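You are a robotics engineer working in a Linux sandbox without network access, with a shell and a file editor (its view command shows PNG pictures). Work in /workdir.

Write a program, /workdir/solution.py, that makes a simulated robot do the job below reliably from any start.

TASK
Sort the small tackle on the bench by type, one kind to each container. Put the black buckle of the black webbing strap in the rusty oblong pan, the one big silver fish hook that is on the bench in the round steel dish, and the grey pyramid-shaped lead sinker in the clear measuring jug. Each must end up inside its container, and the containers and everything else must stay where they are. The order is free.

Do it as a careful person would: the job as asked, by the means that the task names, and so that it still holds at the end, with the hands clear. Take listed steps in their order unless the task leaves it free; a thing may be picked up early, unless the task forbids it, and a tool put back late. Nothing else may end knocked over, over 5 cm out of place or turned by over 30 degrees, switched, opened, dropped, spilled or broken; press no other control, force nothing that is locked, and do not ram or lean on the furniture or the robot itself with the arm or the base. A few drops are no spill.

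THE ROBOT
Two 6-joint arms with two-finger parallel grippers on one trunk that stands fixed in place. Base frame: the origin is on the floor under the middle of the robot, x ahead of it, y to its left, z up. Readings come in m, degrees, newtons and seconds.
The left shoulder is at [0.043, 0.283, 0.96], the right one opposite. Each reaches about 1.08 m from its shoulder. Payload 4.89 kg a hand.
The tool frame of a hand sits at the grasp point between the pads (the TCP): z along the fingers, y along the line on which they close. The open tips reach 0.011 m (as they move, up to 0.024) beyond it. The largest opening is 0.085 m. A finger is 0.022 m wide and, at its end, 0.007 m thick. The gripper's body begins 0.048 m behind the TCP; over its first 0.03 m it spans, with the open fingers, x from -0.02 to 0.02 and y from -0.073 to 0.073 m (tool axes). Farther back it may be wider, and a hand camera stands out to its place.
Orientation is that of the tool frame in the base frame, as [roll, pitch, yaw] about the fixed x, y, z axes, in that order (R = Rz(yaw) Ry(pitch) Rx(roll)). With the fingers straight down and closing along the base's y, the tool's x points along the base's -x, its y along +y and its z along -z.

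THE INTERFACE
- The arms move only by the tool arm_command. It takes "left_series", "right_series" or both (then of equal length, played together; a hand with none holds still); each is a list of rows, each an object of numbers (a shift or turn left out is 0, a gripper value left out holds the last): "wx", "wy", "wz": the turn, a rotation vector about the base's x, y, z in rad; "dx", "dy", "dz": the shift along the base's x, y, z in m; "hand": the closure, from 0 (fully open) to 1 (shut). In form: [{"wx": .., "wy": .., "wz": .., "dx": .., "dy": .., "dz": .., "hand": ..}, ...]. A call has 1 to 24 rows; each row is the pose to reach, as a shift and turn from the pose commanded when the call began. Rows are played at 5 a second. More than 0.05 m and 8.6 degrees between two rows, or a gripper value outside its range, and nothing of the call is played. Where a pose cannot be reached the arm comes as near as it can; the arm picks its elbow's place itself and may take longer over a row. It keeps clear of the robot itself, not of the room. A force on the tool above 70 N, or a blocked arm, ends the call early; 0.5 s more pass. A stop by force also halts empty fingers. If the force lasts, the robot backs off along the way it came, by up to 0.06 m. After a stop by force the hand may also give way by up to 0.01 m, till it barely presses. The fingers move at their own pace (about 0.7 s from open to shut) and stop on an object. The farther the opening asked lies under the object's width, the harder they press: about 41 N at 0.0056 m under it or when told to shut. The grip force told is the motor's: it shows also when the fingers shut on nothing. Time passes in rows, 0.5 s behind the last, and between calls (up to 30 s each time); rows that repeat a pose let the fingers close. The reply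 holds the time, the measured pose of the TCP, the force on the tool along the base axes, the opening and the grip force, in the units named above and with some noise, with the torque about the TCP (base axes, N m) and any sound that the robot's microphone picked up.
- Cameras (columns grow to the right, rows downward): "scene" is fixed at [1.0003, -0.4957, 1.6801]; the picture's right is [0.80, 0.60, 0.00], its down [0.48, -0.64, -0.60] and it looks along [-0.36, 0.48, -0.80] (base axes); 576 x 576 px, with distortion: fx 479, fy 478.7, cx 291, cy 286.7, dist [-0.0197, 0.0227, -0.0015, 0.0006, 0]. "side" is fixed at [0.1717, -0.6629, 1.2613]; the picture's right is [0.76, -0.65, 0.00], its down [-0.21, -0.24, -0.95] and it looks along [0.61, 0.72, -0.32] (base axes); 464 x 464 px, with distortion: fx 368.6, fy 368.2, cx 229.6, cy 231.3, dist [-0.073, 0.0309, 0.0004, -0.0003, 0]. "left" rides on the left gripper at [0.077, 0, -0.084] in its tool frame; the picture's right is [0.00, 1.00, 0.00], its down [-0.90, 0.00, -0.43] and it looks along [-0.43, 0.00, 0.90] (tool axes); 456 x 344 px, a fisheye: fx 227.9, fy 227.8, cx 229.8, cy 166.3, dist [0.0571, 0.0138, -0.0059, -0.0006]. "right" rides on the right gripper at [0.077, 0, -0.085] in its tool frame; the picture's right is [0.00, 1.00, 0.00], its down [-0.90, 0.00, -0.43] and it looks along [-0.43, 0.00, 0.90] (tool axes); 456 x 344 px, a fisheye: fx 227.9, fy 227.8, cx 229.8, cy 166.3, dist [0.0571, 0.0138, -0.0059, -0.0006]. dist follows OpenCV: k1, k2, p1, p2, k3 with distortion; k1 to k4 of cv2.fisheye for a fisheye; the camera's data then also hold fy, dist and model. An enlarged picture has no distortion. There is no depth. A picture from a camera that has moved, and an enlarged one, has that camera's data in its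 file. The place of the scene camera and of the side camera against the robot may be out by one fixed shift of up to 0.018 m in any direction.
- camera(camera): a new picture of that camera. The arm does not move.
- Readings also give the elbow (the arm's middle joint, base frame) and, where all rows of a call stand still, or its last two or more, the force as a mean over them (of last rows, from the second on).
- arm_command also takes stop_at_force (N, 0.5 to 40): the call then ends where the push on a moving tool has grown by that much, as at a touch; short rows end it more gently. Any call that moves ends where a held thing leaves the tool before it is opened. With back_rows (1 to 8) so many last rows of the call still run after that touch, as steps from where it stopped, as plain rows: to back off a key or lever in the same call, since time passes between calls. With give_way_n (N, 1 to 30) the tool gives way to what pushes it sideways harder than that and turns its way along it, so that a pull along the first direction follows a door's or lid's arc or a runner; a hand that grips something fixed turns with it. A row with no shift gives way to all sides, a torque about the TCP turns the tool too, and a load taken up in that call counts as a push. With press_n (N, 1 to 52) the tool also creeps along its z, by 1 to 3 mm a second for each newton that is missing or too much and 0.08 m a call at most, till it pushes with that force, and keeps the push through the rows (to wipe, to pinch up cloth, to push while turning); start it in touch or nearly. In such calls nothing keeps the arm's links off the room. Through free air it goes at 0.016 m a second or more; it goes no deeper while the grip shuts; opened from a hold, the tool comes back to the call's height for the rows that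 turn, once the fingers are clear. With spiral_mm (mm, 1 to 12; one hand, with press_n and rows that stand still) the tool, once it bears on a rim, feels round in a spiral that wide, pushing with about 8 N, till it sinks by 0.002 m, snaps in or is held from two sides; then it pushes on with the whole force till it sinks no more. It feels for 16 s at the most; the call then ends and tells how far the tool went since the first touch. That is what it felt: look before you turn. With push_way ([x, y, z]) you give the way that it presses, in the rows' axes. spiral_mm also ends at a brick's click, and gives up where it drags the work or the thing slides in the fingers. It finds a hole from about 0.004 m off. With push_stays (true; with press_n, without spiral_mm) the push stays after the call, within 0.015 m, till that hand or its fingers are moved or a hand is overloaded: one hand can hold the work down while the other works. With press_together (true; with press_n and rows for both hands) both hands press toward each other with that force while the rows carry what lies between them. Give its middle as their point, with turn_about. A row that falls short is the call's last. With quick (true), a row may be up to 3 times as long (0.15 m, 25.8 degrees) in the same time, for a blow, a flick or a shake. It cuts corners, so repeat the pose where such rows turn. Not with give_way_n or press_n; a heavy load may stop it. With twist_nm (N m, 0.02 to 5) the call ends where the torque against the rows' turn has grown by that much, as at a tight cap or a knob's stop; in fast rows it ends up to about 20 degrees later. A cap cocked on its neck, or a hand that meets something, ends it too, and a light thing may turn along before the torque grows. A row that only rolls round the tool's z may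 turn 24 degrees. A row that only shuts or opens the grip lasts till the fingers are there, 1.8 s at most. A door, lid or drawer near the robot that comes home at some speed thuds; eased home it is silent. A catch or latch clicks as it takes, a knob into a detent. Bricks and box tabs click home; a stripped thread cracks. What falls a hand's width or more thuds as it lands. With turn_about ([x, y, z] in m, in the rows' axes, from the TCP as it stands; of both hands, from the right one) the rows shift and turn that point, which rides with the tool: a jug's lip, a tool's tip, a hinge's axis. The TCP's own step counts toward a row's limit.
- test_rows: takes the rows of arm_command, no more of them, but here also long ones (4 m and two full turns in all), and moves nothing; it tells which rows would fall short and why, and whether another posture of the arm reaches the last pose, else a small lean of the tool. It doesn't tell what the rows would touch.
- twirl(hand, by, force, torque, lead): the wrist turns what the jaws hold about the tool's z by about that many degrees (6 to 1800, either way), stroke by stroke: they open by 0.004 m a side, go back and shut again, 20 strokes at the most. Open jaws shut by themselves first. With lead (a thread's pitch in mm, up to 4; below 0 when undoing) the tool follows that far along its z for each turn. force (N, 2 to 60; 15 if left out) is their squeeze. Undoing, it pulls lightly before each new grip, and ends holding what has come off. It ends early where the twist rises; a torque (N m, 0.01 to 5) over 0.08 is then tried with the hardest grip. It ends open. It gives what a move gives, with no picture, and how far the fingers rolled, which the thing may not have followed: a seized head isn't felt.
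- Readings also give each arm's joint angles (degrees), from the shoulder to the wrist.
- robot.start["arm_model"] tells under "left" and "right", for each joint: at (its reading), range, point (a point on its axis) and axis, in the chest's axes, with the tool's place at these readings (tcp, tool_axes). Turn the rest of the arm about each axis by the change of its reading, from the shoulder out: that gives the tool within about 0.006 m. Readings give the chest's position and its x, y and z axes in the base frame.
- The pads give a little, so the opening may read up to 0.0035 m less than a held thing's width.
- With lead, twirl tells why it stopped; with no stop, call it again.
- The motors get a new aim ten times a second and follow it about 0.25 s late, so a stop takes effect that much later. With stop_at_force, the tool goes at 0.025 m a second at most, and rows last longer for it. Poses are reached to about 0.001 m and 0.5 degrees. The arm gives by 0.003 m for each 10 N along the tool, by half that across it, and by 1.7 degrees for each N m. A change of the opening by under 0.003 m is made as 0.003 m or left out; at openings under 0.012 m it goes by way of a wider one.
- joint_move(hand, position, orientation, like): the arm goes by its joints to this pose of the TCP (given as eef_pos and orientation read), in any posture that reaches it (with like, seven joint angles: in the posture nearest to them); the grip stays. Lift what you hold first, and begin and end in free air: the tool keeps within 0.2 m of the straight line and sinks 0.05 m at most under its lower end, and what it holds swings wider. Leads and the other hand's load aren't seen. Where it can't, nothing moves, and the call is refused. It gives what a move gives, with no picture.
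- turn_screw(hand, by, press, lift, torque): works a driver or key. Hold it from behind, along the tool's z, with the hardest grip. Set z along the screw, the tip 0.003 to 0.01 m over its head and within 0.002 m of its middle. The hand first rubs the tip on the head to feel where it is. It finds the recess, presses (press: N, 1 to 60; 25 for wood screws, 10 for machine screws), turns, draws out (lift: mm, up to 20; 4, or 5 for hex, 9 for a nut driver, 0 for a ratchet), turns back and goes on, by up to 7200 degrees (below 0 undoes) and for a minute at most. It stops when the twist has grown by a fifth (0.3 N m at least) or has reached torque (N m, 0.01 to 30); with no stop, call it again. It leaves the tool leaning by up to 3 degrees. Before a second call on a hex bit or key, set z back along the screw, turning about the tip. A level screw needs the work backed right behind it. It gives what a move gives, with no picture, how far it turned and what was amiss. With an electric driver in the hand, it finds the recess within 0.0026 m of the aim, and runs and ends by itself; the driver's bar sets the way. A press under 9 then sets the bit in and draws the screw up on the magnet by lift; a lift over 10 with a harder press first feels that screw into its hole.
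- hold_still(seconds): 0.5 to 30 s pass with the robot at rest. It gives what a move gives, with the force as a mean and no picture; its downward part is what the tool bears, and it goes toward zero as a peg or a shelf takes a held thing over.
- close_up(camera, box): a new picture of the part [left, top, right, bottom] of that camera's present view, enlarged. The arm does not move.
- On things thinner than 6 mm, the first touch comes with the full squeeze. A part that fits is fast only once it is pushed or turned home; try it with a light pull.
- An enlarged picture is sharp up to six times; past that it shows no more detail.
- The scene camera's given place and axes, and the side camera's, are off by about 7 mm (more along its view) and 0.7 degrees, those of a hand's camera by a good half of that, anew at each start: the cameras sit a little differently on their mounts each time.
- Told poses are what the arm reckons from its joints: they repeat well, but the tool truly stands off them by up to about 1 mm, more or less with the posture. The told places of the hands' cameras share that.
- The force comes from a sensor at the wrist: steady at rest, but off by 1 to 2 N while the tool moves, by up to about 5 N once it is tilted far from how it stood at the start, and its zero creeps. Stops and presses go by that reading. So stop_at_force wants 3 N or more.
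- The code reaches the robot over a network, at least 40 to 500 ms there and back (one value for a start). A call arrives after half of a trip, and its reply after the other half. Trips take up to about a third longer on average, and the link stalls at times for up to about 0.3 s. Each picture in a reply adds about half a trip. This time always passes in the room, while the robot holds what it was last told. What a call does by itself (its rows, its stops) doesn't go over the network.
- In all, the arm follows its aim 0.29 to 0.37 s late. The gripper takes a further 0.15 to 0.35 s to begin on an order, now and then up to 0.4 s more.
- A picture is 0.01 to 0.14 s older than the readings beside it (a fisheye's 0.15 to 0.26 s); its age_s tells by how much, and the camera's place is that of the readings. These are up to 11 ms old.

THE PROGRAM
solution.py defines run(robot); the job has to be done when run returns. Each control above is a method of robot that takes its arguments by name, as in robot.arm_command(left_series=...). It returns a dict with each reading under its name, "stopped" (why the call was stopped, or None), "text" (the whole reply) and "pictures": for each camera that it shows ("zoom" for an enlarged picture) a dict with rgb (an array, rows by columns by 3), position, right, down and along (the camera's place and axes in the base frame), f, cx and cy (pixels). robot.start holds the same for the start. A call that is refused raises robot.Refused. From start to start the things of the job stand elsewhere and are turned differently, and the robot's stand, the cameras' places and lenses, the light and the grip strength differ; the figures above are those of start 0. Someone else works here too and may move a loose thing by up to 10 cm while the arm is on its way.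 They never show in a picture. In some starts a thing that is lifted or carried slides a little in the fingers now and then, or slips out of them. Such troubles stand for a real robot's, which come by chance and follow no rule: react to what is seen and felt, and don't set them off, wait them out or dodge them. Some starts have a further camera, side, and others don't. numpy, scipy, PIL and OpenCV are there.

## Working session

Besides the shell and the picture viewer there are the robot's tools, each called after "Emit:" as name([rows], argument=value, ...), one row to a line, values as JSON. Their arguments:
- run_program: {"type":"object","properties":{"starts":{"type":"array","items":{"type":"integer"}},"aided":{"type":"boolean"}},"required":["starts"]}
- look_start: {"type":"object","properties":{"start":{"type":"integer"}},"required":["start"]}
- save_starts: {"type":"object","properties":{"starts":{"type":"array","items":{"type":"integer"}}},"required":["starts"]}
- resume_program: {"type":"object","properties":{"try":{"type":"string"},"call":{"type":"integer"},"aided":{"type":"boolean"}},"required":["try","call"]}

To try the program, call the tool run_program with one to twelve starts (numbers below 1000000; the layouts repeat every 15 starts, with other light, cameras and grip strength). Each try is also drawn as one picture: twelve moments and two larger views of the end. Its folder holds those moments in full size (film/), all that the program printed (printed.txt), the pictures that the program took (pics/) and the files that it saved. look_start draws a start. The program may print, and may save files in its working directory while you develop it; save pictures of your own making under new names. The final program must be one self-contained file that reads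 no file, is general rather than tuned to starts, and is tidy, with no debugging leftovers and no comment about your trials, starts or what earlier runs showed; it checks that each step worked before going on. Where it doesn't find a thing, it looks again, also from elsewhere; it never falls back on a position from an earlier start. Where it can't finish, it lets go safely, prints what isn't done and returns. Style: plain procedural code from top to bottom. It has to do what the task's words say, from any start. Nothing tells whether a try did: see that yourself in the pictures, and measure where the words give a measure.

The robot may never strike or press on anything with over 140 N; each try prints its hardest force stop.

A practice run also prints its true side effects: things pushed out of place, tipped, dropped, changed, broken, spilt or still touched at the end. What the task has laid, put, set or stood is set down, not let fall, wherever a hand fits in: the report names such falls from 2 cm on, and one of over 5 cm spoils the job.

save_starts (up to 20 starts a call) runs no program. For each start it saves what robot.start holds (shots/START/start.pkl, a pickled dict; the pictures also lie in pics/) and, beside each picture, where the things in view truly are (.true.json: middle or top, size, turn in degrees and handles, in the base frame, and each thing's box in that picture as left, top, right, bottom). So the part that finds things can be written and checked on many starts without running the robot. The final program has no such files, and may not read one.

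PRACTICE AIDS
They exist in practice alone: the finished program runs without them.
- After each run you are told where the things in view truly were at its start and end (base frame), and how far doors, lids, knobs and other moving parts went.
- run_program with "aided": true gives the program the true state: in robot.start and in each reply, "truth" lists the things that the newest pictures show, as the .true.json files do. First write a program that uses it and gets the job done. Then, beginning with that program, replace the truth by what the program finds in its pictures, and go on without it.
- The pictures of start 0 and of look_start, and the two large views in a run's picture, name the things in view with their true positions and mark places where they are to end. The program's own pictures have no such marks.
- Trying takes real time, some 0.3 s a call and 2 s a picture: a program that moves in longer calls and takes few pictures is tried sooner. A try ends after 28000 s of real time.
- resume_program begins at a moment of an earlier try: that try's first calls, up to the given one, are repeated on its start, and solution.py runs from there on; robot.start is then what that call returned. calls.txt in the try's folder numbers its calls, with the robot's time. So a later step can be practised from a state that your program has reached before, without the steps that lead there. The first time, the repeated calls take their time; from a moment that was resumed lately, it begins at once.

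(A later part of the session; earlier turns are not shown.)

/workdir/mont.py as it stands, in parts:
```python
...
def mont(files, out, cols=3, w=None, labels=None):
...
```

View /workdir/tmp/a.png

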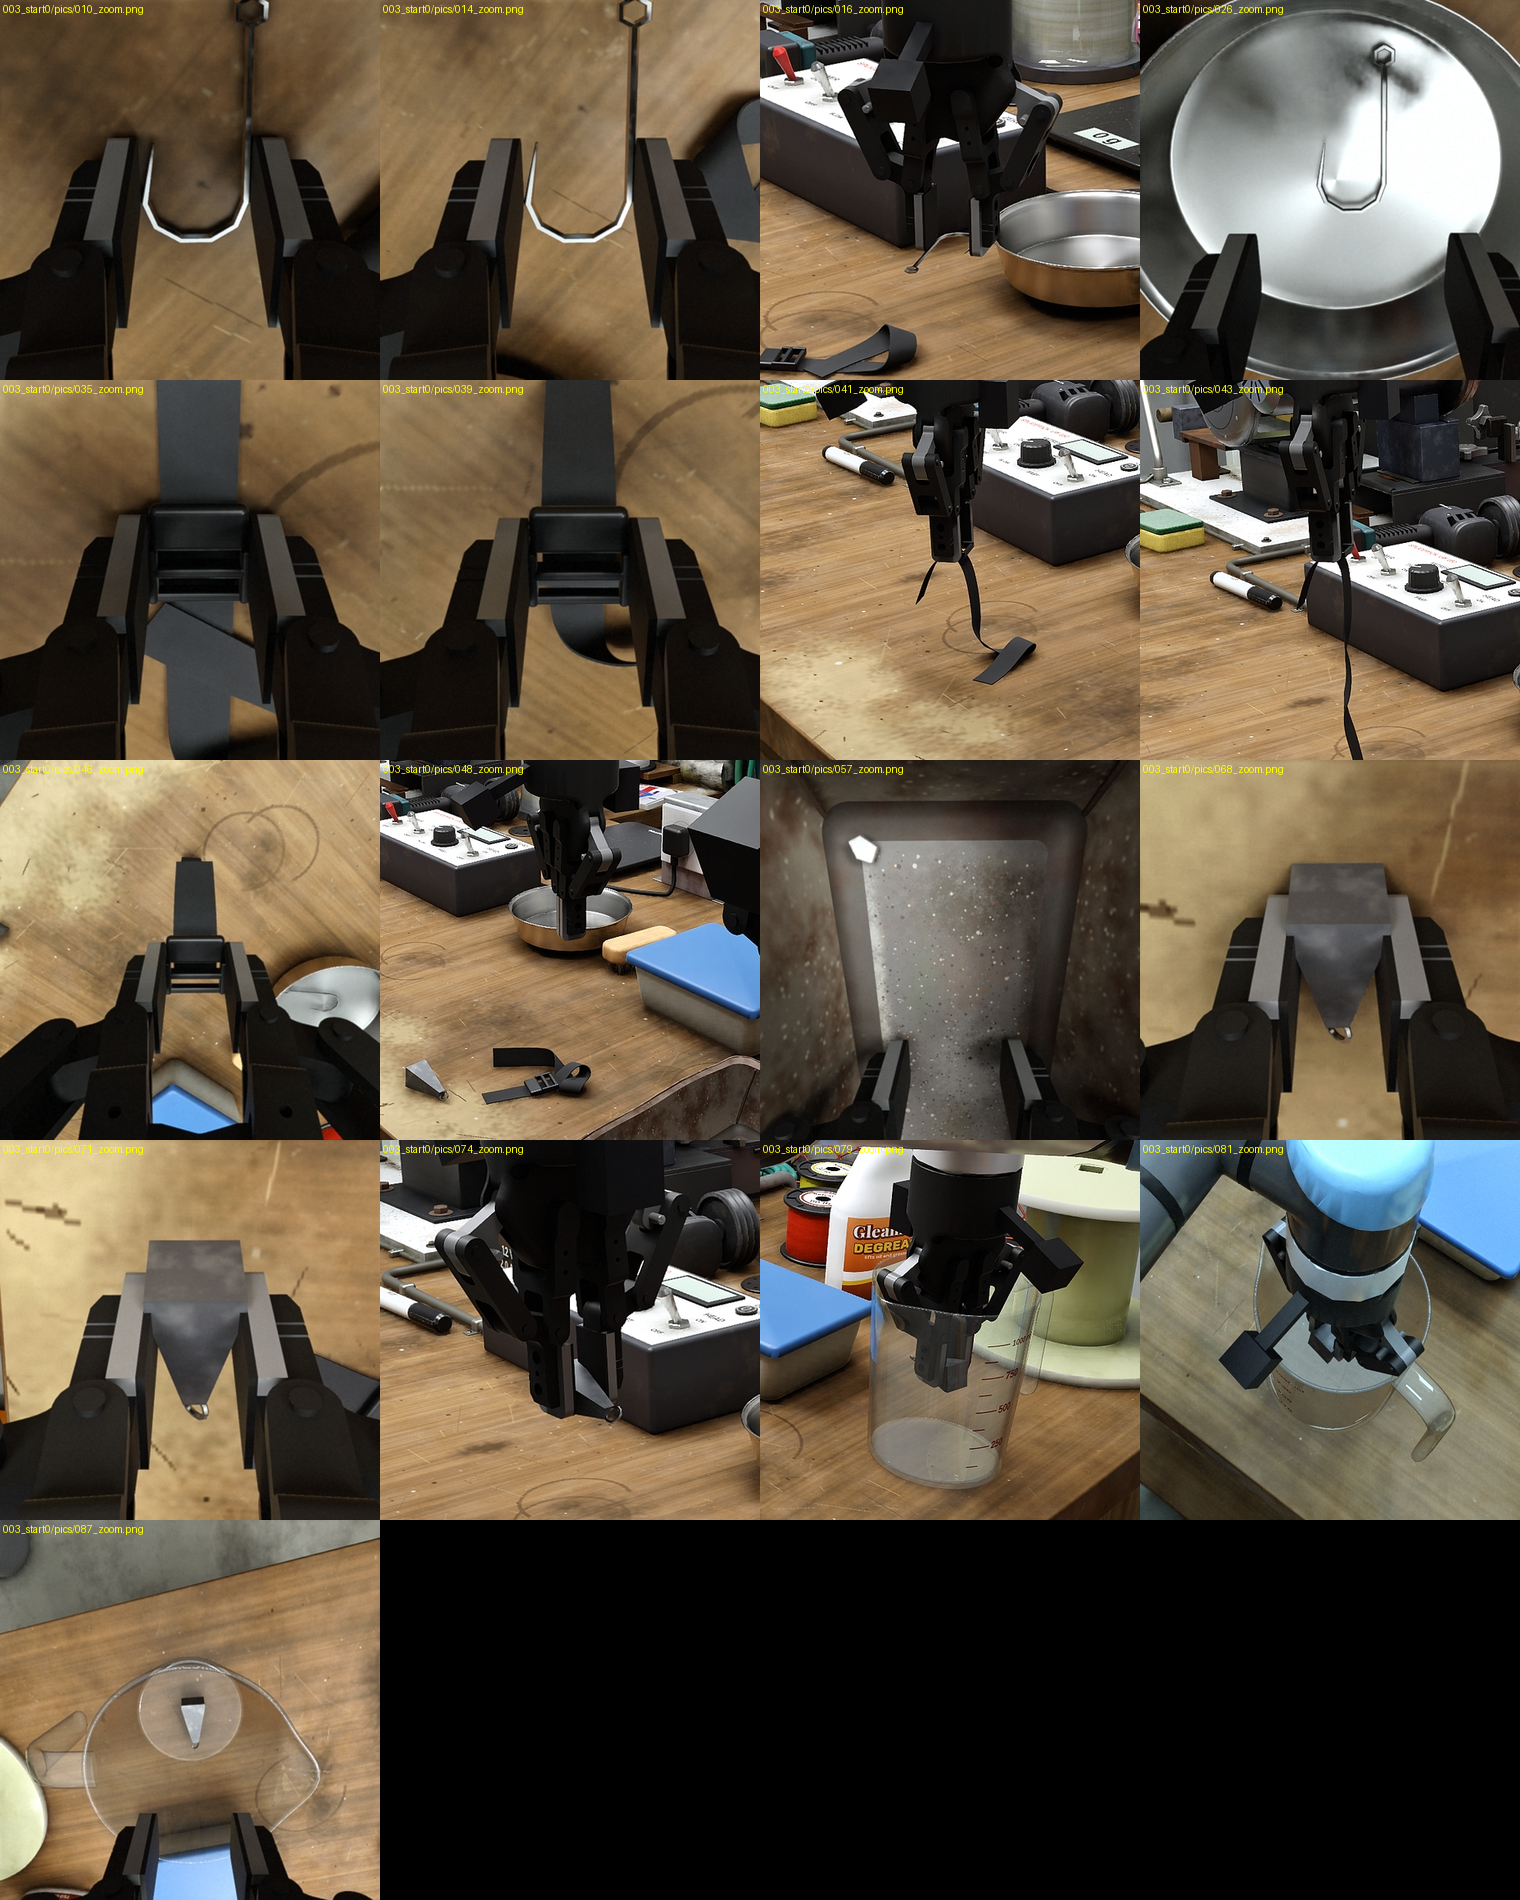

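```bash
cd /workdir; cat > collect.py <<'EOF'
import numpy as np, pickle
from scipy.spatial.transform import Rotation as Rot

DOWN = np.diag([-1.0, 1.0, -1.0])
S = {}
AXIS = {'left': np.array([0.06, 0.42]), 'right': np.array([0.06, -0.42])}
def rz(a): return Rot.from_euler('z', a, degrees=True).as_matrix()
def note(r):
    if 'left_eef_pos' in r: S['r'] = r
    for t in r.get('truth', []): S.setdefault('T', {})[t['name']] = t
    return r
def pose(h):
    r = S['r']
    return np.array(r[h+'_eef_pos']), Rot.from_euler('xyz', r[h+'_orientation'], degrees=True).as_matrix()
def leaned(h, p, yaw):
    out = np.array(p[:2]) - AXIS[h]
    far = np.linalg.norm(out); r = np.sqrt(far**2-0.134**2)
    a = np.arctan2(out[1], out[0]) + np.arcsin(0.134/far)*(1 if h == 'left' else -1)
    for lean in np.radians(np.arange(0, 46)):
        if np.hypot(r-0.242*np.sin(lean)-0.1*np.cos(lean), p[2]+0.242*np.cos(lean)-0.1*np.sin(lean)-0.96) < 0.795: break
    return Rot.from_rotvec(lean*np.array([np.sin(a), -np.cos(a), 0])).as_matrix() @ rz(yaw) @ DOWN
def move(h, p, yaw, gap=None):
    p0, R0 = pose(h)
    R = leaned(h, p, yaw)
    d = np.array(p) - p0; w = Rot.from_matrix(R @ R0.T).as_rotvec()
    n = max(1, int(np.ceil(max(np.linalg.norm(d)/0.045, np.degrees(np.linalg.norm(w))/8.3))))
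    ts = [i/n for i in range(1, n+1)] + [1.0, 1.0]
    t0 = 0
    while ts:
        rows = []
        for t in ts[:24]:
            row = dict(zip(('dx','dy','dz','wx','wy','wz'), map(float, np.r_[d*(t-t0), w*(t-t0)])))
            if gap is not None: row['hand'] = float(1-gap/0.085)
            rows.append(row)
        t0 = ts[:24][-1]; ts = ts[24:]
        r = note(S['robot'].arm_command(**{h+'_series': rows}))
        if r['stopped']: break
    q, Q = pose(h)
    print(h, np.round(p, 3), yaw, 'err', np.round(np.linalg.norm(q-p), 4), np.round(np.degrees(Rot.from_matrix(Q@R.T).magnitude()), 1), r[h+'_joint angles'], r['stopped'], r['clock'])
def shot(h, tag, box):
    r = note(S['robot'].close_up(camera=h, box=box))
    z = dict(r['pictures']['zoom']); z['hand'] = h; z['tag'] = tag; z['tool'] = pose(h); z['truth'] = r['truth']
    S['views'].append(z)

def run(robot):
    S['robot'] = robot; note(robot.start); S['views'] = []
    T = dict(S['T']); z0 = 0.80
    WIDE = [125, 0, 335, 205]
    move('right', [0.36, -0.42, 1.2], 0)
    for h, s in (('left', 1), ('right', -1)):
        for yaw, hh in ((-70, 0.17), (0, 0.30), (70, 0.17)):
            move(h, [0.64, 0.30 if s > 0 else 0.0, z0+hh], yaw)
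            shot(h, 'cal', [150, 40, 310, 200])
        for x, y in (((0.59, 0.20), (0.59, 0.46), (0.83, 0.44), (0.83, 0.20)) if s > 0 else ((0.59, -0.05), (0.81, -0.05), (0.81, -0.30), (0.57, -0.30))):
            move(h, [x, y, z0+0.32], 0)
            shot(h, 'survey', WIDE)
        names = ['big fishing hook', 'small lead pyramid sinker', 'strap buckle', 'steel parts dish'] if s > 0 else ['rusty loaf pan', 'measuring jug']
        for n in names:
            t = S['T'].get(n, T.get(n)); c = np.array(t['centre'])
            if n == 'measuring jug':
                a = np.radians(t['yaw']); c[:2] -= 0.0145*np.array([np.cos(a), np.sin(a)])
            if n in names[:3] and s > 0:
                for yaw in (-30, 30):
                    move(h, [c[0], c[1], z0+0.17], yaw)
                    shot(h, n, [160, 60, 300, 200])
            else:
                for yaw in (-30, 30):
                    move(h, [c[0], c[1], z0+0.27], yaw)
                    shot(h, n, WIDE)
        move(h, [0.36, 0.42*s, 1.2], 0)
    pickle.dump({'views': S['views'], 'T0': T, 'T': S['T']}, open('views.pkl', 'wb'))
EOF
cp collect.py solution.py
```

```text
(no output)
```

Emit:
run_program(starts=[1,2], aided=true)

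```text
start 1: the program ran to its end; ended at 84 s after 55 calls; force stops 0; side effects: none; picture: runs/004_start1/film.png
truly, at the start (base frame, m): strap buckle middle [0.718, 0.26, 0.805], turned 66.0 degrees; rusty loaf pan middle [0.668, -0.157, 0.829], turned 132.0 degrees; big fishing hook middle [0.709, 0.481, 0.802], turned -166.0 degrees; steel parts dish middle [0.915, 0.358, 0.821], turned -88.0 degrees; small lead pyramid sinker middle [0.661, 0.047, 0.81], turned 118.0 degrees; measuring jug middle [0.892, -0.168, 0.873], turned 113.0 degrees
truly, at the end (base frame, m): strap buckle middle [0.718, 0.26, 0.805], turned 66.0 degrees; rusty loaf pan middle [0.668, -0.157, 0.829], turned 132.0 degrees; big fishing hook middle [0.709, 0.481, 0.802], turned -166.0 degrees; steel parts dish middle [0.915, 0.358, 0.821], turned -88.0 degrees; small lead pyramid sinker middle [0.661, 0.047, 0.81], turned 118.0 degrees; measuring jug middle [0.892, -0.168, 0.873], turned 113.0 degrees
truly, parts that move: drive head switch turns from 0 (shut) to 48 (open) degrees: -0 at the start, -0 to -0 on the way, -0 at the end; speed dial turns from 0 (shut) to 240 (open) degrees: 0 at the start, 0 to 0 on the way, 0 at the end; counter zero key slides from 0 (shut) to 2 (open) mm: -0 at the start, -0 to -0 on the way, -0 at the end; tool drawer slides from 0 (shut) to 320 (open) mm: 0 at the start, 0 to 0 on the way, 0 at the end; take-up switch turns from 0 (shut) to 48 (open) degrees: -0 at the start, -0 to -0 on the way, -0 at the end; power switch turns from 0 (shut) to 48 (open) degrees: -0 at the start, -0 to -0 on the way, -0 at the end; kitchen scale tare button slides from 0 (shut) to 2 (open) mm: -0 at the start, -0 to -0 on the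 way, -0 at the end; degreaser bottle trigger turns from 0 (shut) to 20 (open) degrees: -0 at the start, -0 to -0 on the way, -0 at the end
 89.9, -1.2] None 8.7
left [0.64 0.3  0.97] 70 err 0.0003 0.4 [-1.3, 16.1, 0.0, 97.3, 113.4, 90.3, 68.8] None 11.8
left [0.59 0.2  1.12] 0 err 0.0003 0.1 [9.1, 9.0, 0.0, 83.5, 92.5, 90.1, 9.0] None 14.8
left [0.59 0.46 1.12] 0 err 0.0005 0.1 [-19.0, 3.1, 0.0, 90.1, 93.2, 89.9, -19.1] None 17.2
left [0.83 0.44 1.12] 0 err 0.0007 0.1 [-11.5, 40.1, 0.0, 38.6, 78.7, 89.9, -11.5] None 19.6
left [0.83 0.2  1.12] 0 err 0.0008 0.3 [6.2, 46.9, 0.0, 26.6, 74.3, 89.9, 6.3] None 22.1
left [0.709 0.481 0.97 ] -30 err 0.0001 0.3 [-17.3, 23.6, 0.0, 87.0, 110.8, 89.8, -47.2] None 24.9
left [0.709 0.481 0.97 ] 30 err 0.0 0.3 [-17.3, 23.7, 0.0, 86.8, 110.5, 89.8, 12.5] None 27.8
left [0.661 0.047 0.97 ] -30 err 0.0006 0.5 [21.1, 31.1, 0.0, 75.5, 106.6, 90.5, -8.9] None 31.0
left [0.661 0.047 0.97 ] 30 err 0.0002 0.1 [20.9, 31.0, 0.0, 75.7, 106.8, 90.0, 50.8] None 33.8
left [0.718 0.26  0.97 ] -30 err 0.0006 0.3 [2.2, 26.9, 0.0, 82.0, 108.9, 89.9, -27.5] None 36.7
left [0.718 0.26  0.97 ] 30 err 0.0004 0.4 [2.2, 27.0, 0.0, 81.9, 108.9, 89.7, 31.8] None 39.5
left [0.915 0.358 1.07 ] -30 err 0.0007 0.1 [-4.9, 51.7, 0.0, 27.2, 85.8, 89.9, -34.8] None 42.3
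left [0.915 0.358 1.07 ] 30 err 0.0004 0.2 [-4.8, 51.5, 0.0, 27.8, 86.3, 90.2, 25.3] None 45.1
left [0.36 0.42 1.2 ] 0 err 0.0006 0.3 [-26.3, -29.1, 0.0, 102.8, 73.6, 90.3, -26.2] None 49.0
right [0.64 0.   0.97] -70 err 0.0009 0.2 [25.2, 32.4, 0.0, 73.6, 105.7, 90.1, 95.3] None 52.7
right [0.64 0.   1.1 ] 0 err 0.0012 0.2 [25.0, 29.9, 0.0, 58.0, 87.8, 89.7, 24.9] None 55.7
right [0.64 0.   0.97] 70 err 0.0007 0.2 [25.0, 32.2, 0.0, 73.9, 106.2, 89.8, -44.9] None 58.8
right [ 0.59 -0.05  1.12] 0 err 0.0003 0.4 [22.9, 19.5, 0.0, 70.3, 89.4, 89.8, 22.7] None 61.8
right [ 0.81 -0.05  1.12] 0 err 0.0007 0.4 [17.2, 47.3, 0.0, 28.3, 83.8, 90.3, 17.2] None 64.0
right [ 0.81 -0.3   1.12] 0 err 0.0008 0.4 [-1.2, 38.2, 0.0, 41.7, 79.6, 89.7, -1.2] None 66.5
right [ 0.57 -0.3   1.12] 0 err 0.0007 0.2 [-1.6, 2.0, 0.0, 91.4, 93.6, 90.0, -1.5] None 68.9
right [ 0.668 -0.157  1.07 ] -30 err 0.0007 0.2 [11.8, 21.9, 0.0, 74.3, 96.3, 90.1, 41.8] None 71.2
right [ 0.668 -0.157  1.07 ] 30 err 0.0007 0.1 [11.7, 22.0, 0.0, 74.1, 96.1, 90.1, -18.3] None 74.0
right [ 0.898 -0.181  1.07 ] -30 err 0.0011 0.2 [7.1, 52.0, 0.0, 27.9, 89.8, 90.1, 37.0] None 76.8
right [ 0.898 -0.181  1.07 ] 30 err 0.0005 0.3 [7.0, 51.6, 0.0, 28.5, 90.3, 89.7, -23.0] None 79.7
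right [ 0.36 -0.42  1.2 ] 0 err 0.0012 0.2 [-26.3, -29.1, 0.0, 102.6, 73.4, 90.0, -26.1] None 83.7

start 2: the program ran to its end; ended at 97 s after 55 calls; force stops 0; side effects: none; picture: runs/004_start2/film.png
truly, at the start (base frame, m): strap buckle middle [0.603, 0.046, 0.799], turned -85.0 degrees; rusty loaf pan middle [0.608, -0.194, 0.824], turned 172.0 degrees; big fishing hook middle [0.559, 0.488, 0.796], turned 104.0 degrees; steel parts dish middle [0.922, 0.225, 0.814], turned 84.0 degrees; small lead pyramid sinker middle [0.722, 0.298, 0.803], turned 120.0 degrees; measuring jug middle [0.808, -0.294, 0.867], turned -91.0 degrees; drive head switch middle [0.843, 0.36, 0.885], turned to -0.0 degrees (shut 0.0, open 48.0); take-up switch middle [0.856, 0.494, 0.885], turned to -0.0 degrees (shut 0.0, open 48.0); speed dial middle [0.858, 0.427, 0.876], turned to 0.0 degrees (shut 0.0, open 240.0); power switch middle [0.861, 0.554, 0.885], turned to -0.0 degrees (shut 0.0, open 48.0); counter zero key middle [0.911, 0.349, 0.866], slid to -0.0 (shut 0.0, open 0.002); black webbing strap middle [0.615, 0.015, 0.798], its own corners [[0.607, 0.1, 0.795], [0.589, 0.098, 0.795], [0.596, 0.029, 0.796], [0.588, 0.013, 0.796]], 88% lying open
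truly, at the end (base frame, m): strap buckle middle [0.603, 0.046, 0.799], turned -85.0 degrees; rusty loaf pan middle [0.608, -0.194, 0.824], turned 172.0 degrees; big fishing hook middle [0.559, 0.488, 0.796], turned 104.0 degrees; steel parts dish middle [0.922, 0.225, 0.814], turned 84.0 degrees; small lead pyramid sinker middle [0.722, 0.298, 0.803], turned 120.0 degrees; measuring jug middle [0.808, -0.294, 0.867], turned -91.0 degrees
truly, parts that move: drive head switch turns from 0 (shut) to 48 (open) degrees: -0 at the start, -0 to -0 on the way, -0 at the end; take-up switch turns from 0 (shut) to 48 (open) degrees: -0 at the start, -0 to -0 on the way, -0 at the end; speed dial turns from 0 (shut) to 240 (open) degrees: 0 at the start, 0 to 0 on the way, 0 at the end; power switch turns from 0 (shut) to 48 (open) degrees: -0 at the start, -0 to -0 on the way, -0 at the end; counter zero key slides from 0 (shut) to 2 (open) mm: -0 at the start, -0 to -0 on the way, -0 at the end; tool drawer slides from 0 (shut) to 320 (open) mm: 0 at the start, 0 to 0 on the way, 0 at the end; kitchen scale tare button slides from 0 (shut) to 2 (open) mm: -0 at the start, -0 to -0 on the way, -0 at the end; degreaser bottle trigger turns from 0 (shut) to 20 (open) degrees: -0 at the start, -0 to -0 on the way, -0 at the end
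.4, 90.2, -1.4] None 9.5
left [0.64 0.3  0.97] 70 err 0.0008 0.3 [-1.6, 16.1, 0.0, 97.3, 113.3, 89.7, 68.4] None 13.1
left [0.59 0.2  1.12] 0 err 0.0009 0.2 [9.0, 8.9, 0.0, 83.7, 92.6, 89.9, 9.2] None 16.7
left [0.59 0.46 1.12] 0 err 0.0007 0.4 [-18.9, 3.0, 0.0, 90.3, 93.5, 90.1, -19.3] None 19.6
left [0.83 0.44 1.12] 0 err 0.0007 0.2 [-11.5, 40.0, 0.0, 38.9, 79.0, 89.8, -11.4] None 22.6
left [0.83 0.2  1.12] 0 err 0.0004 0.6 [6.2, 47.2, 0.0, 26.2, 73.9, 89.7, 6.4] None 25.5
left [0.559 0.488 0.97 ] -30 err 0.0003 0.4 [-23.3, 4.3, 0.0, 111.8, 116.3, 89.9, -53.5] None 29.2
left [0.559 0.488 0.97 ] 30 err 0.0001 0.1 [-23.2, 4.5, 0.0, 111.4, 115.8, 90.0, 6.8] None 32.6
left [0.722 0.298 0.97 ] -30 err 0.0002 0.2 [-1.0, 26.5, 0.0, 82.5, 108.8, 90.1, -31.1] None 35.9
left [0.722 0.298 0.97 ] 30 err 0.0002 0.3 [-1.0, 26.4, 0.0, 82.7, 109.2, 90.2, 29.1] None 39.3
left [0.603 0.046 0.97 ] -30 err 0.0001 0.3 [22.8, 24.7, 0.0, 85.2, 109.8, 89.9, -7.0] None 42.7
left [0.603 0.046 0.97 ] 30 err 0.0002 0.2 [22.9, 24.7, 0.0, 85.3, 109.9, 90.2, 52.9] None 46.0
left [0.922 0.225 1.07 ] -30 err 0.001 0.3 [3.9, 51.5, 0.0, 30.1, 94.7, 89.7, -26.1] None 49.5
left [0.922 0.225 1.07 ] 30 err 0.0005 0.3 [4.1, 52.2, 0.0, 28.7, 93.7, 90.1, 33.8] None 52.8
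left [0.36 0.42 1.2 ] 0 err 0.001 0.2 [-26.5, -29.2, 0.0, 102.7, 73.6, 89.9, -26.3] None 57.4
right [0.64 0.   0.97] -70 err 0.0007 0.4 [25.2, 32.3, 0.0, 73.7, 105.8, 90.2, 95.0] None 61.3
right [0.64 0.   1.1 ] 0 err 0.0004 0.3 [25.1, 30.1, 0.0, 57.7, 87.5, 89.9, 25.2] None 64.9
right [0.64 0.   0.97] 70 err 0.0006 0.4 [25.0, 32.3, 0.0, 73.6, 105.7, 89.8, -44.7] None 68.4
right [ 0.59 -0.05  1.12] 0 err 0.0008 0.3 [23.0, 19.1, 0.0, 71.0, 90.3, 90.0, 23.0] None 72.0
right [ 0.81 -0.05  1.12] 0 err 0.0007 0.4 [17.1, 48.1, 0.0, 26.8, 82.6, 90.3, 17.1] None 74.7
right [ 0.81 -0.3   1.12] 0 err 0.0006 0.3 [-1.2, 37.9, 0.0, 42.3, 80.1, 89.7, -1.3] None 77.8
right [ 0.57 -0.3   1.12] 0 err 0.001 0.2 [-1.5, 2.2, 0.0, 91.2, 93.3, 89.9, -1.6] None 80.7
right [ 0.608 -0.194  1.07 ] -30 err 0.0008 0.3 [9.5, 12.2, 0.0, 87.0, 99.3, 90.2, 39.6] None 83.2
right [ 0.608 -0.194  1.07 ] 30 err 0.0006 0.1 [9.4, 12.3, 0.0, 87.0, 99.4, 90.1, -20.6] None 86.6
right [ 0.808 -0.28   1.07 ] -30 err 0.0009 0.4 [0.5, 37.6, 0.0, 50.1, 87.4, 89.9, 30.2] None 90.0
right [ 0.808 -0.28   1.07 ] 30 err 0.0009 0.5 [0.4, 37.1, 0.0, 51.0, 88.2, 89.6, -29.4] None 93.3
right [ 0.36 -0.42  1.2 ] 0 err 0.0004 0.4 [-26.4, -29.0, 0.0, 102.6, 73.2, 90.2, -26.3] None 97.3
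```

```bash
cd /workdir; python3 -c "
import pickle; from mont import mont
D=pickle.load(open('runs/004_start1/views.pkl','rb'))
V=D['views']
print([(v['tag'],v['rgb'].shape,v['f']) for v in V[:8]])
mont([v['rgb'] for v in V],'tmp/a.png',7,256,[v['hand']+' '+v['tag'] for v in V])
"; sed -i "s/^    print(h, np.round(p, 3).*/    if r['stopped'] or np.linalg.norm(q-p) > 0.003: print(h, p, q, r['stopped'])/" collect.py; cp collect.py solution.py
```

```text
[('cal', (456, 456, 3), 572.0), ('cal', (456, 456, 3), 572.0), ('cal', (456, 456, 3), 572.0), ('survey', (456, 456, 3), 392.7), ('survey', (456, 456, 3), 392.7), ('survey', (456, 456, 3), 392.7), ('survey', (456, 456, 3), 392.7), ('big fishing hook', (456, 456, 3), 678.0)]
```

View /workdir/tmp/a.png

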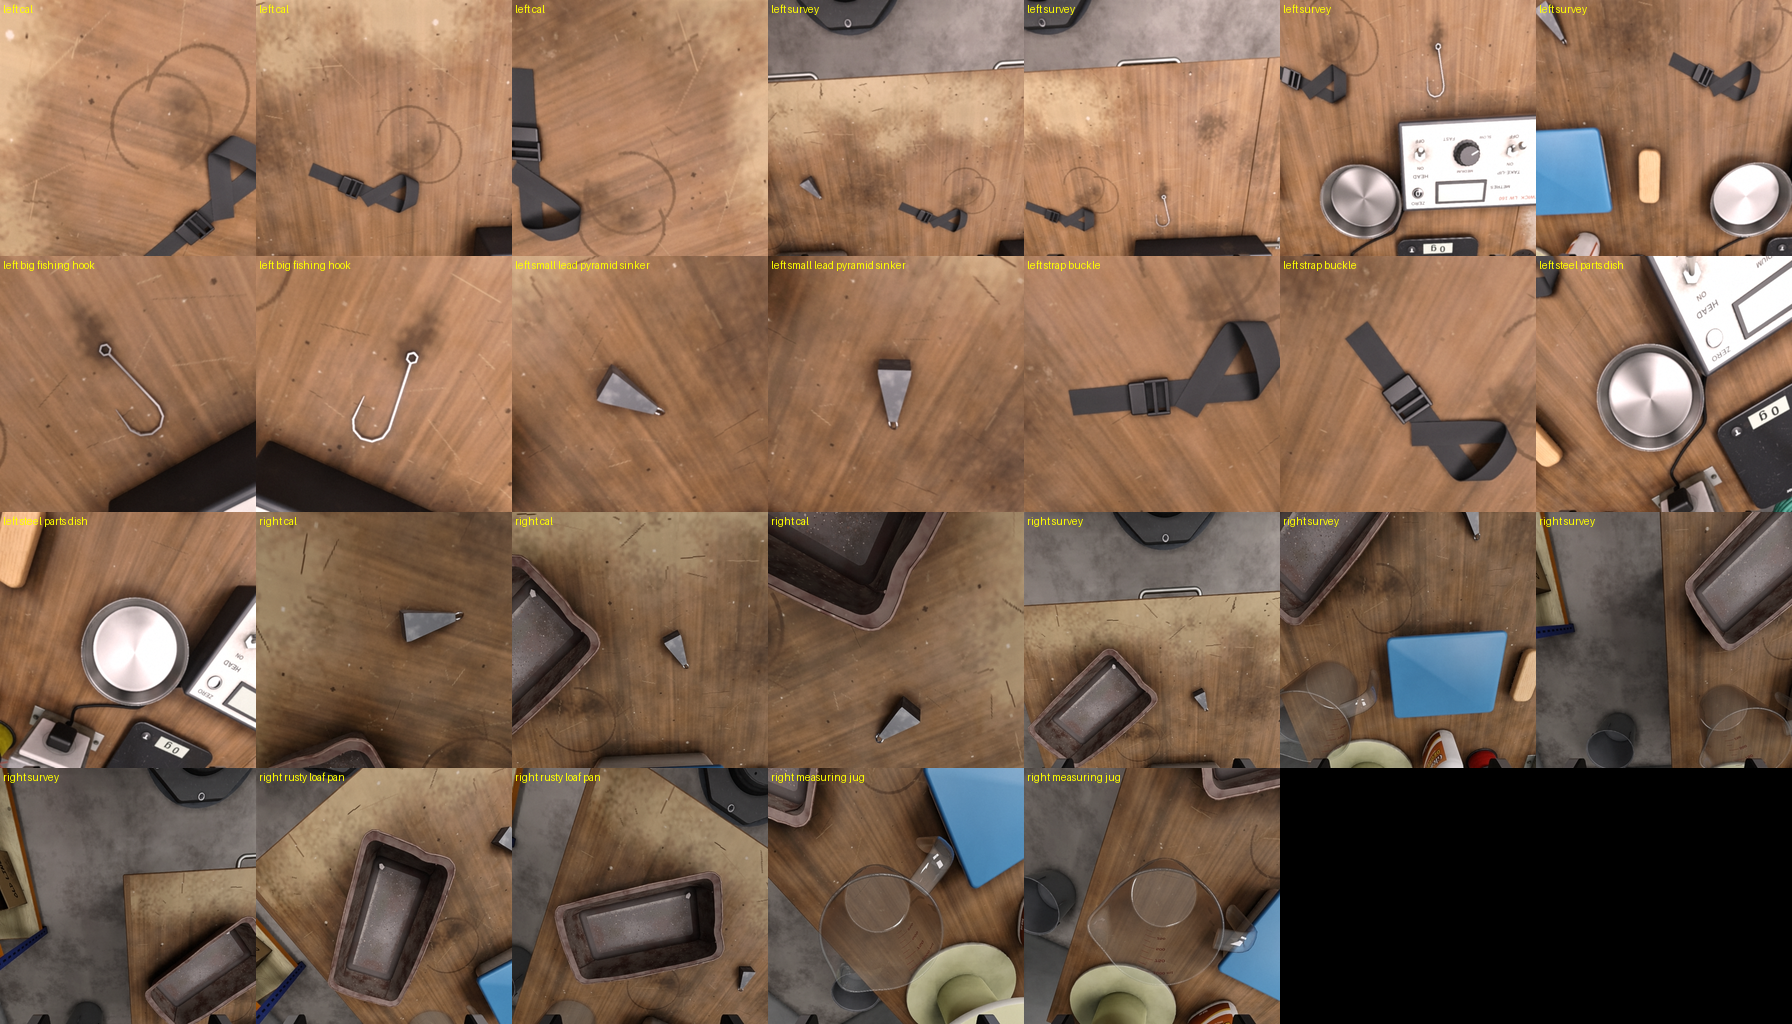

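```bash
cd /workdir; python3 - <<'EOF'
s=open('collect.py').read()
head=s[:s.index('def run(robot):')]
head=head.replace("def leaned(h, p, yaw):","def leaned(h, p, yaw, least=0):").replace("np.arange(0, 46)","np.arange(least, 46)")
head=head[:head.index('def move(')]+'''
LOG = []
def log(*a):
    LOG.append(' '.join(str(x) for x in a)); open('log.txt', 'w').write('\\n'.join(LOG))
def show(h, tag):
    r = S['r']
    log(f"{tag} {h}: t={r['clock']} p={r[h+'_eef_pos']} o={r[h+'_orientation']} F={r[h+'_ft_force']} gap={r[h+'_finger_gap']} gf={r[h+'_gripper_force']} stop={r['stopped']}", [l for l in r['text'].split('\\n') if 'sound' in l or 'hear' in l or 'thud' in l])
def move(h, p, yaw, gap=None, least=0, step=0.045, tag='move', **kw):
    p0, R0 = pose(h)
    R = leaned(h, p, yaw, least)
    d = np.array(p) - p0; w = Rot.from_matrix(R @ R0.T).as_rotvec()
    n = max(1, int(np.ceil(max(np.linalg.norm(d)/step, np.degrees(np.linalg.norm(w))/8.3))))
    ts = [(i-0.5)/n for i in range(1, n+1)] + [1.0, 1.0]
    t0 = 0
    while ts:
        rows = []
        for t in ts[:24]:
            row = dict(zip(('dx','dy','dz','wx','wy','wz'), map(float, np.r_[d*(t-t0), w*(t-t0)])))
            if gap is not None: row['hand'] = float(1-gap/0.085)
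            rows.append(row)
        t0 = ts[:24][-1]; ts = ts[24:]
        r = note(S['robot'].arm_command(**{h+'_series': rows}, **kw))
        if r['stopped']: break
    show(h, tag)
    return r['stopped']
def nudge(h, dz, gap=None, tag='nudge'):
    row = {'dz': float(dz)}
    if gap is not None: row['hand'] = float(1-gap/0.085)
    r = note(S['robot'].arm_command(**{h+'_series': [row]}))
    show(h, tag)
    return r
def shot(h, tag, box):
    r = note(S['robot'].close_up(camera=h, box=box))
    z = dict(r['pictures']['zoom']); z['hand'] = h; z['tag'] = tag; z['tool'] = pose(h); z['truth'] = r['truth']; z['gap'] = S['r'][h+'_finger_gap']
    S['views'].append(z)
def tip(gap): return 0.011 + np.sqrt(0.057**2-(gap/2-0.0055)**2) - 0.0434
def wrap(a, p=180): return (a+p/2) % p - p/2
def unit(a): return np.array([np.cos(np.radians(a)), np.sin(np.radians(a))])
WIDE = [125, 0, 335, 200]
NEAR = [160, 60, 300, 200]
def survey():
    z0 = 0.8
    move('right', [0.36, -0.42, 1.2], 0)
    for h, s in (('left', 1), ('right', -1)):
        for yaw, hh in ((-70, 0.17), (0, 0.30), (70, 0.17)):
            move(h, [0.64, 0.30 if s > 0 else 0.05, z0+hh], yaw)
            shot(h, 'cal', [150, 40, 310, 200])
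        for x, y in (((0.60, 0.20), (0.60, 0.46), (0.80, 0.44), (0.80, 0.20)) if s > 0 else ((0.58, -0.05), (0.79, -0.08), (0.79, -0.30), (0.58, -0.30))):
            move(h, [x, y, z0+0.34], 0, least=10 if x > 0.7 else 0)
            shot(h, 'survey', WIDE)
        move(h, [0.36, 0.42*s, 1.2], 0)
'''
body='''
def far(h, xy): return np.linalg.norm(np.array(xy[:2])-AXIS[h])
def grasp_of(n):
    t = S['T'][n]; c = np.array(t['centre'])
    if n == 'big fishing hook': return c[:2]-(t['size'][0]/2-0.018)*unit(t['yaw']), t['yaw'], 0.029, 0.050
    if n == 'strap buckle': return c[:2], t['yaw'], 0.025, 0.043
    return c[:2]+(t['size'][1]/2-0.010)*unit(t['yaw']+90), t['yaw']+90, 0.02, 0.042
def box_of(n):
    t = S['T'][n]; c = np.array(t['centre'])
    if n == 'measuring jug': c[:2] -= 0.0145*unit(t['yaw'])
    return c[:2], t['yaw']
def pick(h, n, z0):
    for _ in range(3):
        xy, yaw, w, o = grasp_of(n); yaw = wrap(yaw)
        move(h, [*xy, z0+0.17], yaw, o)
        shot(h, n, NEAR)
        note(S['robot'].camera(camera='scene'))
        log(S['T'][n])
        if np.linalg.norm(grasp_of(n)[0]-xy) < 0.004: break
        log('MOVED', n)
    zb = max(z0, S['T'][n]['foot_top_z'][0]-0.004)
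    move(h, [*xy, zb+0.07], yaw)
    shot(h, n+' low', [140, 70, 320, 250])
    move(h, [*xy, zb+tip(o)+0.008], yaw)
    move(h, [*xy, z0+tip(o)-0.008], yaw, step=0.002, stop_at_force=4, tag='touch')
    nudge(h, tip(w)-tip(o)+(0.001 if 'sinker' in n else 0))
    nudge(h, 0, 0, 'grip')
    st = move(h, pose(h)[0]+[0, 0, 0.03], yaw, step=0.01, tag='lift')
    shot(h, n+' held', [160, 110, 300, 250])
    return yaw if not st and S['r'][h+'_finger_gap'] > 0.005 else None
def run(robot):
    S['robot'] = robot; note(robot.start); S['views'] = []
    T0 = dict(S['T']); z0 = T0['rusty loaf pan']['foot_top_z'][0]
    survey()
    last = None
    for n, b in (('small lead pyramid sinker', 'measuring jug'), ('big fishing hook', 'steel parts dish'), ('strap buckle', 'rusty loaf pan')):
        for attempt in range(5):
            xy = grasp_of(n)[0]; cxy, cyaw = box_of(b)
            if np.linalg.norm(xy-cxy) < 0.04: break
            h = min(AXIS, key=lambda k: max(far(k, xy), far(k, cxy)-0.03)+(1 if far(k, xy) > 0.9 else 0))
            relay = far(h, cxy) > 0.94
            if last and last != h: move(last, [0.36, AXIS[last][1], 1.2], 0)
            last = h
            yaw = pick(h, n, z0)
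            if yaw is None:
                log('MISSED', n); move(h, [*xy, z0+0.17], 0, 0.05); shot(h, 'after miss', WIDE); continue
            top = {'measuring jug': 0.19, 'steel parts dish': 0.10, 'rusty loaf pan': 0.30}[b]
            if relay:
                cxy = np.array([0.62, 0.15]); top = 0.07; cyaw = 0
            else:
                cyaw = wrap(cyaw+90) if b != 'steel parts dish' else yaw
            lost = move(h, [*xy, z0+top], yaw, step=0.03, tag='up')
            if not lost and b == 'rusty loaf pan': robot.camera(camera='side') if 'side' in robot.start['pictures'] else None
            lost = lost or move(h, [*cxy, z0+top], cyaw, step=0.03, tag='carry')
            if not lost and not relay:
                shot(h, b+' carrying', WIDE)
                note(robot.camera(camera='scene'))
                if np.linalg.norm(box_of(b)[0]-cxy) > 0.004:
                    log('MOVED', b); cxy, cyaw = box_of(b); cyaw = wrap(cyaw+90)
                    lost = move(h, [*cxy, z0+top], cyaw, step=0.03, tag='carry')
            if lost or S['r'][h+'_finger_gap'] < 0.005:
                log('LOST', n); p = pose(h)[0]
                move(h, [p[0], p[1], z0+0.25], 0, 0.05); shot(h, 'after loss', WIDE); note(robot.camera(camera='scene')); continue
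            if b == 'measuring jug' and not relay:
                move(h, [*cxy, z0+0.105], cyaw, step=0.02, tag='down')
            else:
                move(h, [*cxy, z0+0.06], cyaw, step=0.02, tag='down')
                move(h, [*cxy, z0+0.015], cyaw, step=0.003, stop_at_force=3, tag='touch')
                nudge(h, 0.001)
            shot(h, b+' inside', WIDE)
            nudge(h, 0, S['r'][h+'_finger_gap']+0.010, 'open')
            move(h, [*cxy, z0+0.25], cyaw, step=0.03)
            shot(h, b+' after', WIDE)
            if not relay: break
    move(last, [0.36, AXIS[last][1], 1.2], 0)
    note(robot.camera(camera='scene'))
    pickle.dump({'views': S['views'], 'T0': T0, 'T': S['T']}, open('views.pkl', 'wb'))
    print([l[:40] for l in LOG if l[:4] in ('LOST', 'MOVE', 'MISS')])
'''
open('aided2.py','w').write(head+body)
EOF
cp aided2.py solution.py
```

```text
(no output)
```

Emit:
run_program(starts=[0,1,2,3], aided=true)

```text
start 0: the program ran to its end; ended at 175 s after 99 calls; force stops 0; side effects: none; picture: runs/005_start0/film.png
truly, at the start (base frame, m): strap buckle middle [0.652, 0.255, 0.801], turned -46.0 degrees; rusty loaf pan middle [0.655, -0.231, 0.826], turned -175.0 degrees; big fishing hook middle [0.713, 0.153, 0.798], turned -143.0 degrees; steel parts dish middle [0.888, 0.227, 0.819], turned 180.0 degrees; small lead pyramid sinker middle [0.569, 0.031, 0.806], turned 6.0 degrees; measuring jug middle [0.889, -0.248, 0.869], turned -11.0 degrees; black webbing strap middle [0.68, 0.238, 0.8], its own corners [[0.621, 0.3, 0.797], [0.608, 0.287, 0.797], [0.657, 0.237, 0.798], [0.661, 0.219, 0.798]], 88% lying open
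truly, at the end (base frame, m): strap buckle middle [0.655, -0.231, 0.808], turned -86.0 degrees; rusty loaf pan middle [0.656, -0.232, 0.826], turned -175.0 degrees; big fishing hook middle [0.874, 0.217, 0.813], turned -141.0 degrees; steel parts dish middle [0.888, 0.227, 0.819], turned 180.0 degrees; small lead pyramid sinker middle [0.899, -0.243, 0.807], turned 58.0 degrees; measuring jug middle [0.888, -0.249, 0.869], turned -12.0 degrees
truly, parts that move: drive head switch turns from 0 (shut) to 48 (open) degrees: -0 at the start, -0 to -0 on the way, -0 at the end; speed dial turns from 0 (shut) to 240 (open) degrees: 0 at the start, 0 to 0 on the way, 0 at the end; counter zero key slides from 0 (shut) to 2 (open) mm: -0 at the start, -0 to -0 on the way, -0 at the end; tool drawer slides from 0 (shut) to 320 (open) mm: 0 at the start, 0 to 0 on the way, 0 at the end; take-up switch turns from 0 (shut) to 48 (open) degrees: -0 at the start, -0 to -0 on the way, -0 at the end; power switch turns from 0 (shut) to 48 (open) degrees: -0 at the start, -0 to -0 on the way, -0 at the end; kitchen scale tare button slides from 0 (shut) to 2 (open) mm: -0 at the start, -0 to -0 on the way, -0 at the end; degreaser bottle trigger turns from 0 (shut) to 20 (open) degrees: -0 at the start, -0 to -0 on the way, -0 at the end
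[]

start 1: the program ran to its end; ended at 142 s after 99 calls; force stops 0; side effects: none; picture: runs/005_start1/film.png
truly, at the start (base frame, m): strap buckle middle [0.718, 0.26, 0.805], turned 66.0 degrees; rusty loaf pan middle [0.668, -0.157, 0.829], turned 132.0 degrees; big fishing hook middle [0.709, 0.481, 0.802], turned -166.0 degrees; steel parts dish middle [0.915, 0.358, 0.821], turned -88.0 degrees; small lead pyramid sinker middle [0.661, 0.047, 0.81], turned 118.0 degrees; measuring jug middle [0.892, -0.168, 0.873], turned 113.0 degrees
truly, at the end (base frame, m): strap buckle middle [0.668, -0.156, 0.811], turned 41.0 degrees; rusty loaf pan middle [0.668, -0.157, 0.829], turned 132.0 degrees; big fishing hook middle [0.896, 0.355, 0.816], turned -166.0 degrees; steel parts dish middle [0.915, 0.358, 0.821], turned -88.0 degrees; small lead pyramid sinker middle [0.864, -0.17, 0.825], turned 128.0 degrees; measuring jug middle [0.886, -0.168, 0.873], turned 111.0 degrees
truly, parts that move: drive head switch turns from 0 (shut) to 48 (open) degrees: -0 at the start, -0 to -0 on the way, 0 at the end; speed dial turns from 0 (shut) to 240 (open) degrees: 0 at the start, 0 to 0 on the way, 0 at the end; counter zero key slides from 0 (shut) to 2 (open) mm: -0 at the start, -0 to -0 on the way, -0 at the end; tool drawer slides from 0 (shut) to 320 (open) mm: 0 at the start, 0 to 0 on the way, 0 at the end; take-up switch turns from 0 (shut) to 48 (open) degrees: -0 at the start, -0 to -0 on the way, -0 at the end; power switch turns from 0 (shut) to 48 (open) degrees: -0 at the start, -0 to -0 on the way, -0 at the end; kitchen scale tare button slides from 0 (shut) to 2 (open) mm: -0 at the start, -0 to -0 on the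 way, -0 at the end; degreaser bottle trigger turns from 0 (shut) to 20 (open) degrees: -0 at the start, -0 to -0 on the way, -0 at the end
[]

start 2: the program ran to its end; ended at 208 s after 121 calls; force stops 0; side effects: none; picture: runs/005_start2/film.png
truly, at the start (base frame, m): strap buckle middle [0.603, 0.046, 0.799], turned -85.0 degrees; rusty loaf pan middle [0.608, -0.194, 0.824], turned 172.0 degrees; big fishing hook middle [0.559, 0.488, 0.796], turned 104.0 degrees; steel parts dish middle [0.922, 0.225, 0.814], turned 84.0 degrees; small lead pyramid sinker middle [0.722, 0.298, 0.803], turned 120.0 degrees; measuring jug middle [0.808, -0.294, 0.867], turned -91.0 degrees; drive head switch middle [0.843, 0.36, 0.885], turned to -0.0 degrees (shut 0.0, open 48.0); take-up switch middle [0.856, 0.494, 0.885], turned to -0.0 degrees (shut 0.0, open 48.0); speed dial middle [0.858, 0.427, 0.876], turned to 0.0 degrees (shut 0.0, open 240.0); power switch middle [0.861, 0.554, 0.885], turned to -0.0 degrees (shut 0.0, open 48.0); counter zero key middle [0.911, 0.349, 0.866], slid to -0.0 (shut 0.0, open 0.002); black webbing strap middle [0.615, 0.015, 0.798], its own corners [[0.607, 0.1, 0.795], [0.589, 0.098, 0.795], [0.596, 0.029, 0.796], [0.588, 0.013, 0.796]], 88% lying open
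truly, at the end (base frame, m): strap buckle middle [0.608, -0.192, 0.807], turned 83.0 degrees; rusty loaf pan middle [0.608, -0.194, 0.824], turned 172.0 degrees; big fishing hook middle [0.919, 0.244, 0.809], turned 106.0 degrees; steel parts dish middle [0.922, 0.225, 0.814], turned 84.0 degrees; small lead pyramid sinker middle [0.825, -0.287, 0.803], turned 78.0 degrees; measuring jug middle [0.806, -0.293, 0.867], turned -92.0 degrees
truly, parts that move: drive head switch turns from 0 (shut) to 48 (open) degrees: -0 at the start, -0 to -0 on the way, -0 at the end; take-up switch turns from 0 (shut) to 48 (open) degrees: -0 at the start, -0 to -0 on the way, -0 at the end; speed dial turns from 0 (shut) to 240 (open) degrees: 0 at the start, 0 to 0 on the way, 0 at the end; power switch turns from 0 (shut) to 48 (open) degrees: -0 at the start, -0 to -0 on the way, -0 at the end; counter zero key slides from 0 (shut) to 2 (open) mm: -0 at the start, -0 to -0 on the way, -0 at the end; tool drawer slides from 0 (shut) to 320 (open) mm: 0 at the start, 0 to 0 on the way, 0 at the end; kitchen scale tare button slides from 0 (shut) to 2 (open) mm: -0 at the start, -0 to -0 on the way, -0 at the end; degreaser bottle trigger turns from 0 (shut) to 20 (open) degrees: -0 at the start, -0 to -0 on the way, -0 at the end
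[]

start 3: the program ran to its end; ended at 289 s after 198 calls; force stops 0; side effects: dish was pushed out of place; picture: runs/005_start3/film.png
truly, at the start (base frame, m): strap buckle middle [0.686, 0.279, 0.798], turned 83.0 degrees; rusty loaf pan middle [0.57, -0.01, 0.821], turned -174.0 degrees; big fishing hook middle [0.507, 0.113, 0.795], turned -133.0 degrees; steel parts dish middle [0.801, 0.307, 0.813], turned -178.0 degrees; small lead pyramid sinker middle [0.644, 0.394, 0.804], turned 132.0 degrees; measuring jug middle [0.864, -0.192, 0.866], turned -160.0 degrees; drive head switch middle [0.799, 0.438, 0.884], turned to -0.0 degrees (shut 0.0, open 48.0); black webbing strap middle [0.681, 0.312, 0.797], its own corners [[0.671, 0.227, 0.794], [0.688, 0.225, 0.794], [0.696, 0.295, 0.795], [0.708, 0.308, 0.795]], 88% lying open; speed dial middle [0.801, 0.507, 0.875], turned to 0.0 degrees (shut 0.0, open 240.0); take-up switch middle [0.786, 0.573, 0.884], turned to -0.0 degrees (shut 0.0, open 48.0)
truly, at the end (base frame, m): strap buckle middle [0.68, 0.28, 0.798], turned 78.0 degrees; rusty loaf pan middle [0.553, -0.013, 0.821], turned -177.0 degrees; big fishing hook middle [0.54, -0.015, 0.855], turned -88.0 degrees; steel parts dish middle [0.499, -0.015, 0.859], turned 25.0 degrees; small lead pyramid sinker middle [0.616, 0.173, 0.801], turned 161.0 degrees; measuring jug middle [0.864, -0.192, 0.866], turned -160.0 degrees
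truly, parts that move: drive head switch turns from 0 (shut) to 48 (open) degrees: -0 at the start, -0 to -0 on the way, -0 at the end; speed dial turns from 0 (shut) to 240 (open) degrees: 0 at the start, 0 to 0 on the way, 0 at the end; take-up switch turns from 0 (shut) to 48 (open) degrees: -0 at the start, -0 to -0 on the way, -0 at the end; counter zero key slides from 0 (shut) to 2 (open) mm: -0 at the start, -0 to -0 on the way, -0 at the end; tool drawer slides from 0 (shut) to 320 (open) mm: 0 at the start, 0 to 0 on the way, 0 at the end; power switch turns from 0 (shut) to 48 (open) degrees: -0 at the start, -0 to -0 on the way, -0 at the end; kitchen scale tare button slides from 0 (shut) to 2 (open) mm: -0 at the start, -0 to -0 on the way, -0 at the end; degreaser bottle trigger turns from 0 (shut) to 20 (open) degrees: -0 at the start, -0 to -0 on the way, -0 at the end
['MISSED small lead pyramid sinker', 'MISSED small lead pyramid sinker', 'MISSED small lead pyramid sinker', 'MISSED small lead pyramid sinker', 'LOST big fishing hook', 'MISSED big fishing hook', 'MISSED big fishing hook', 'MISSED big fishing hook', 'MISSED big fishing hook']
```

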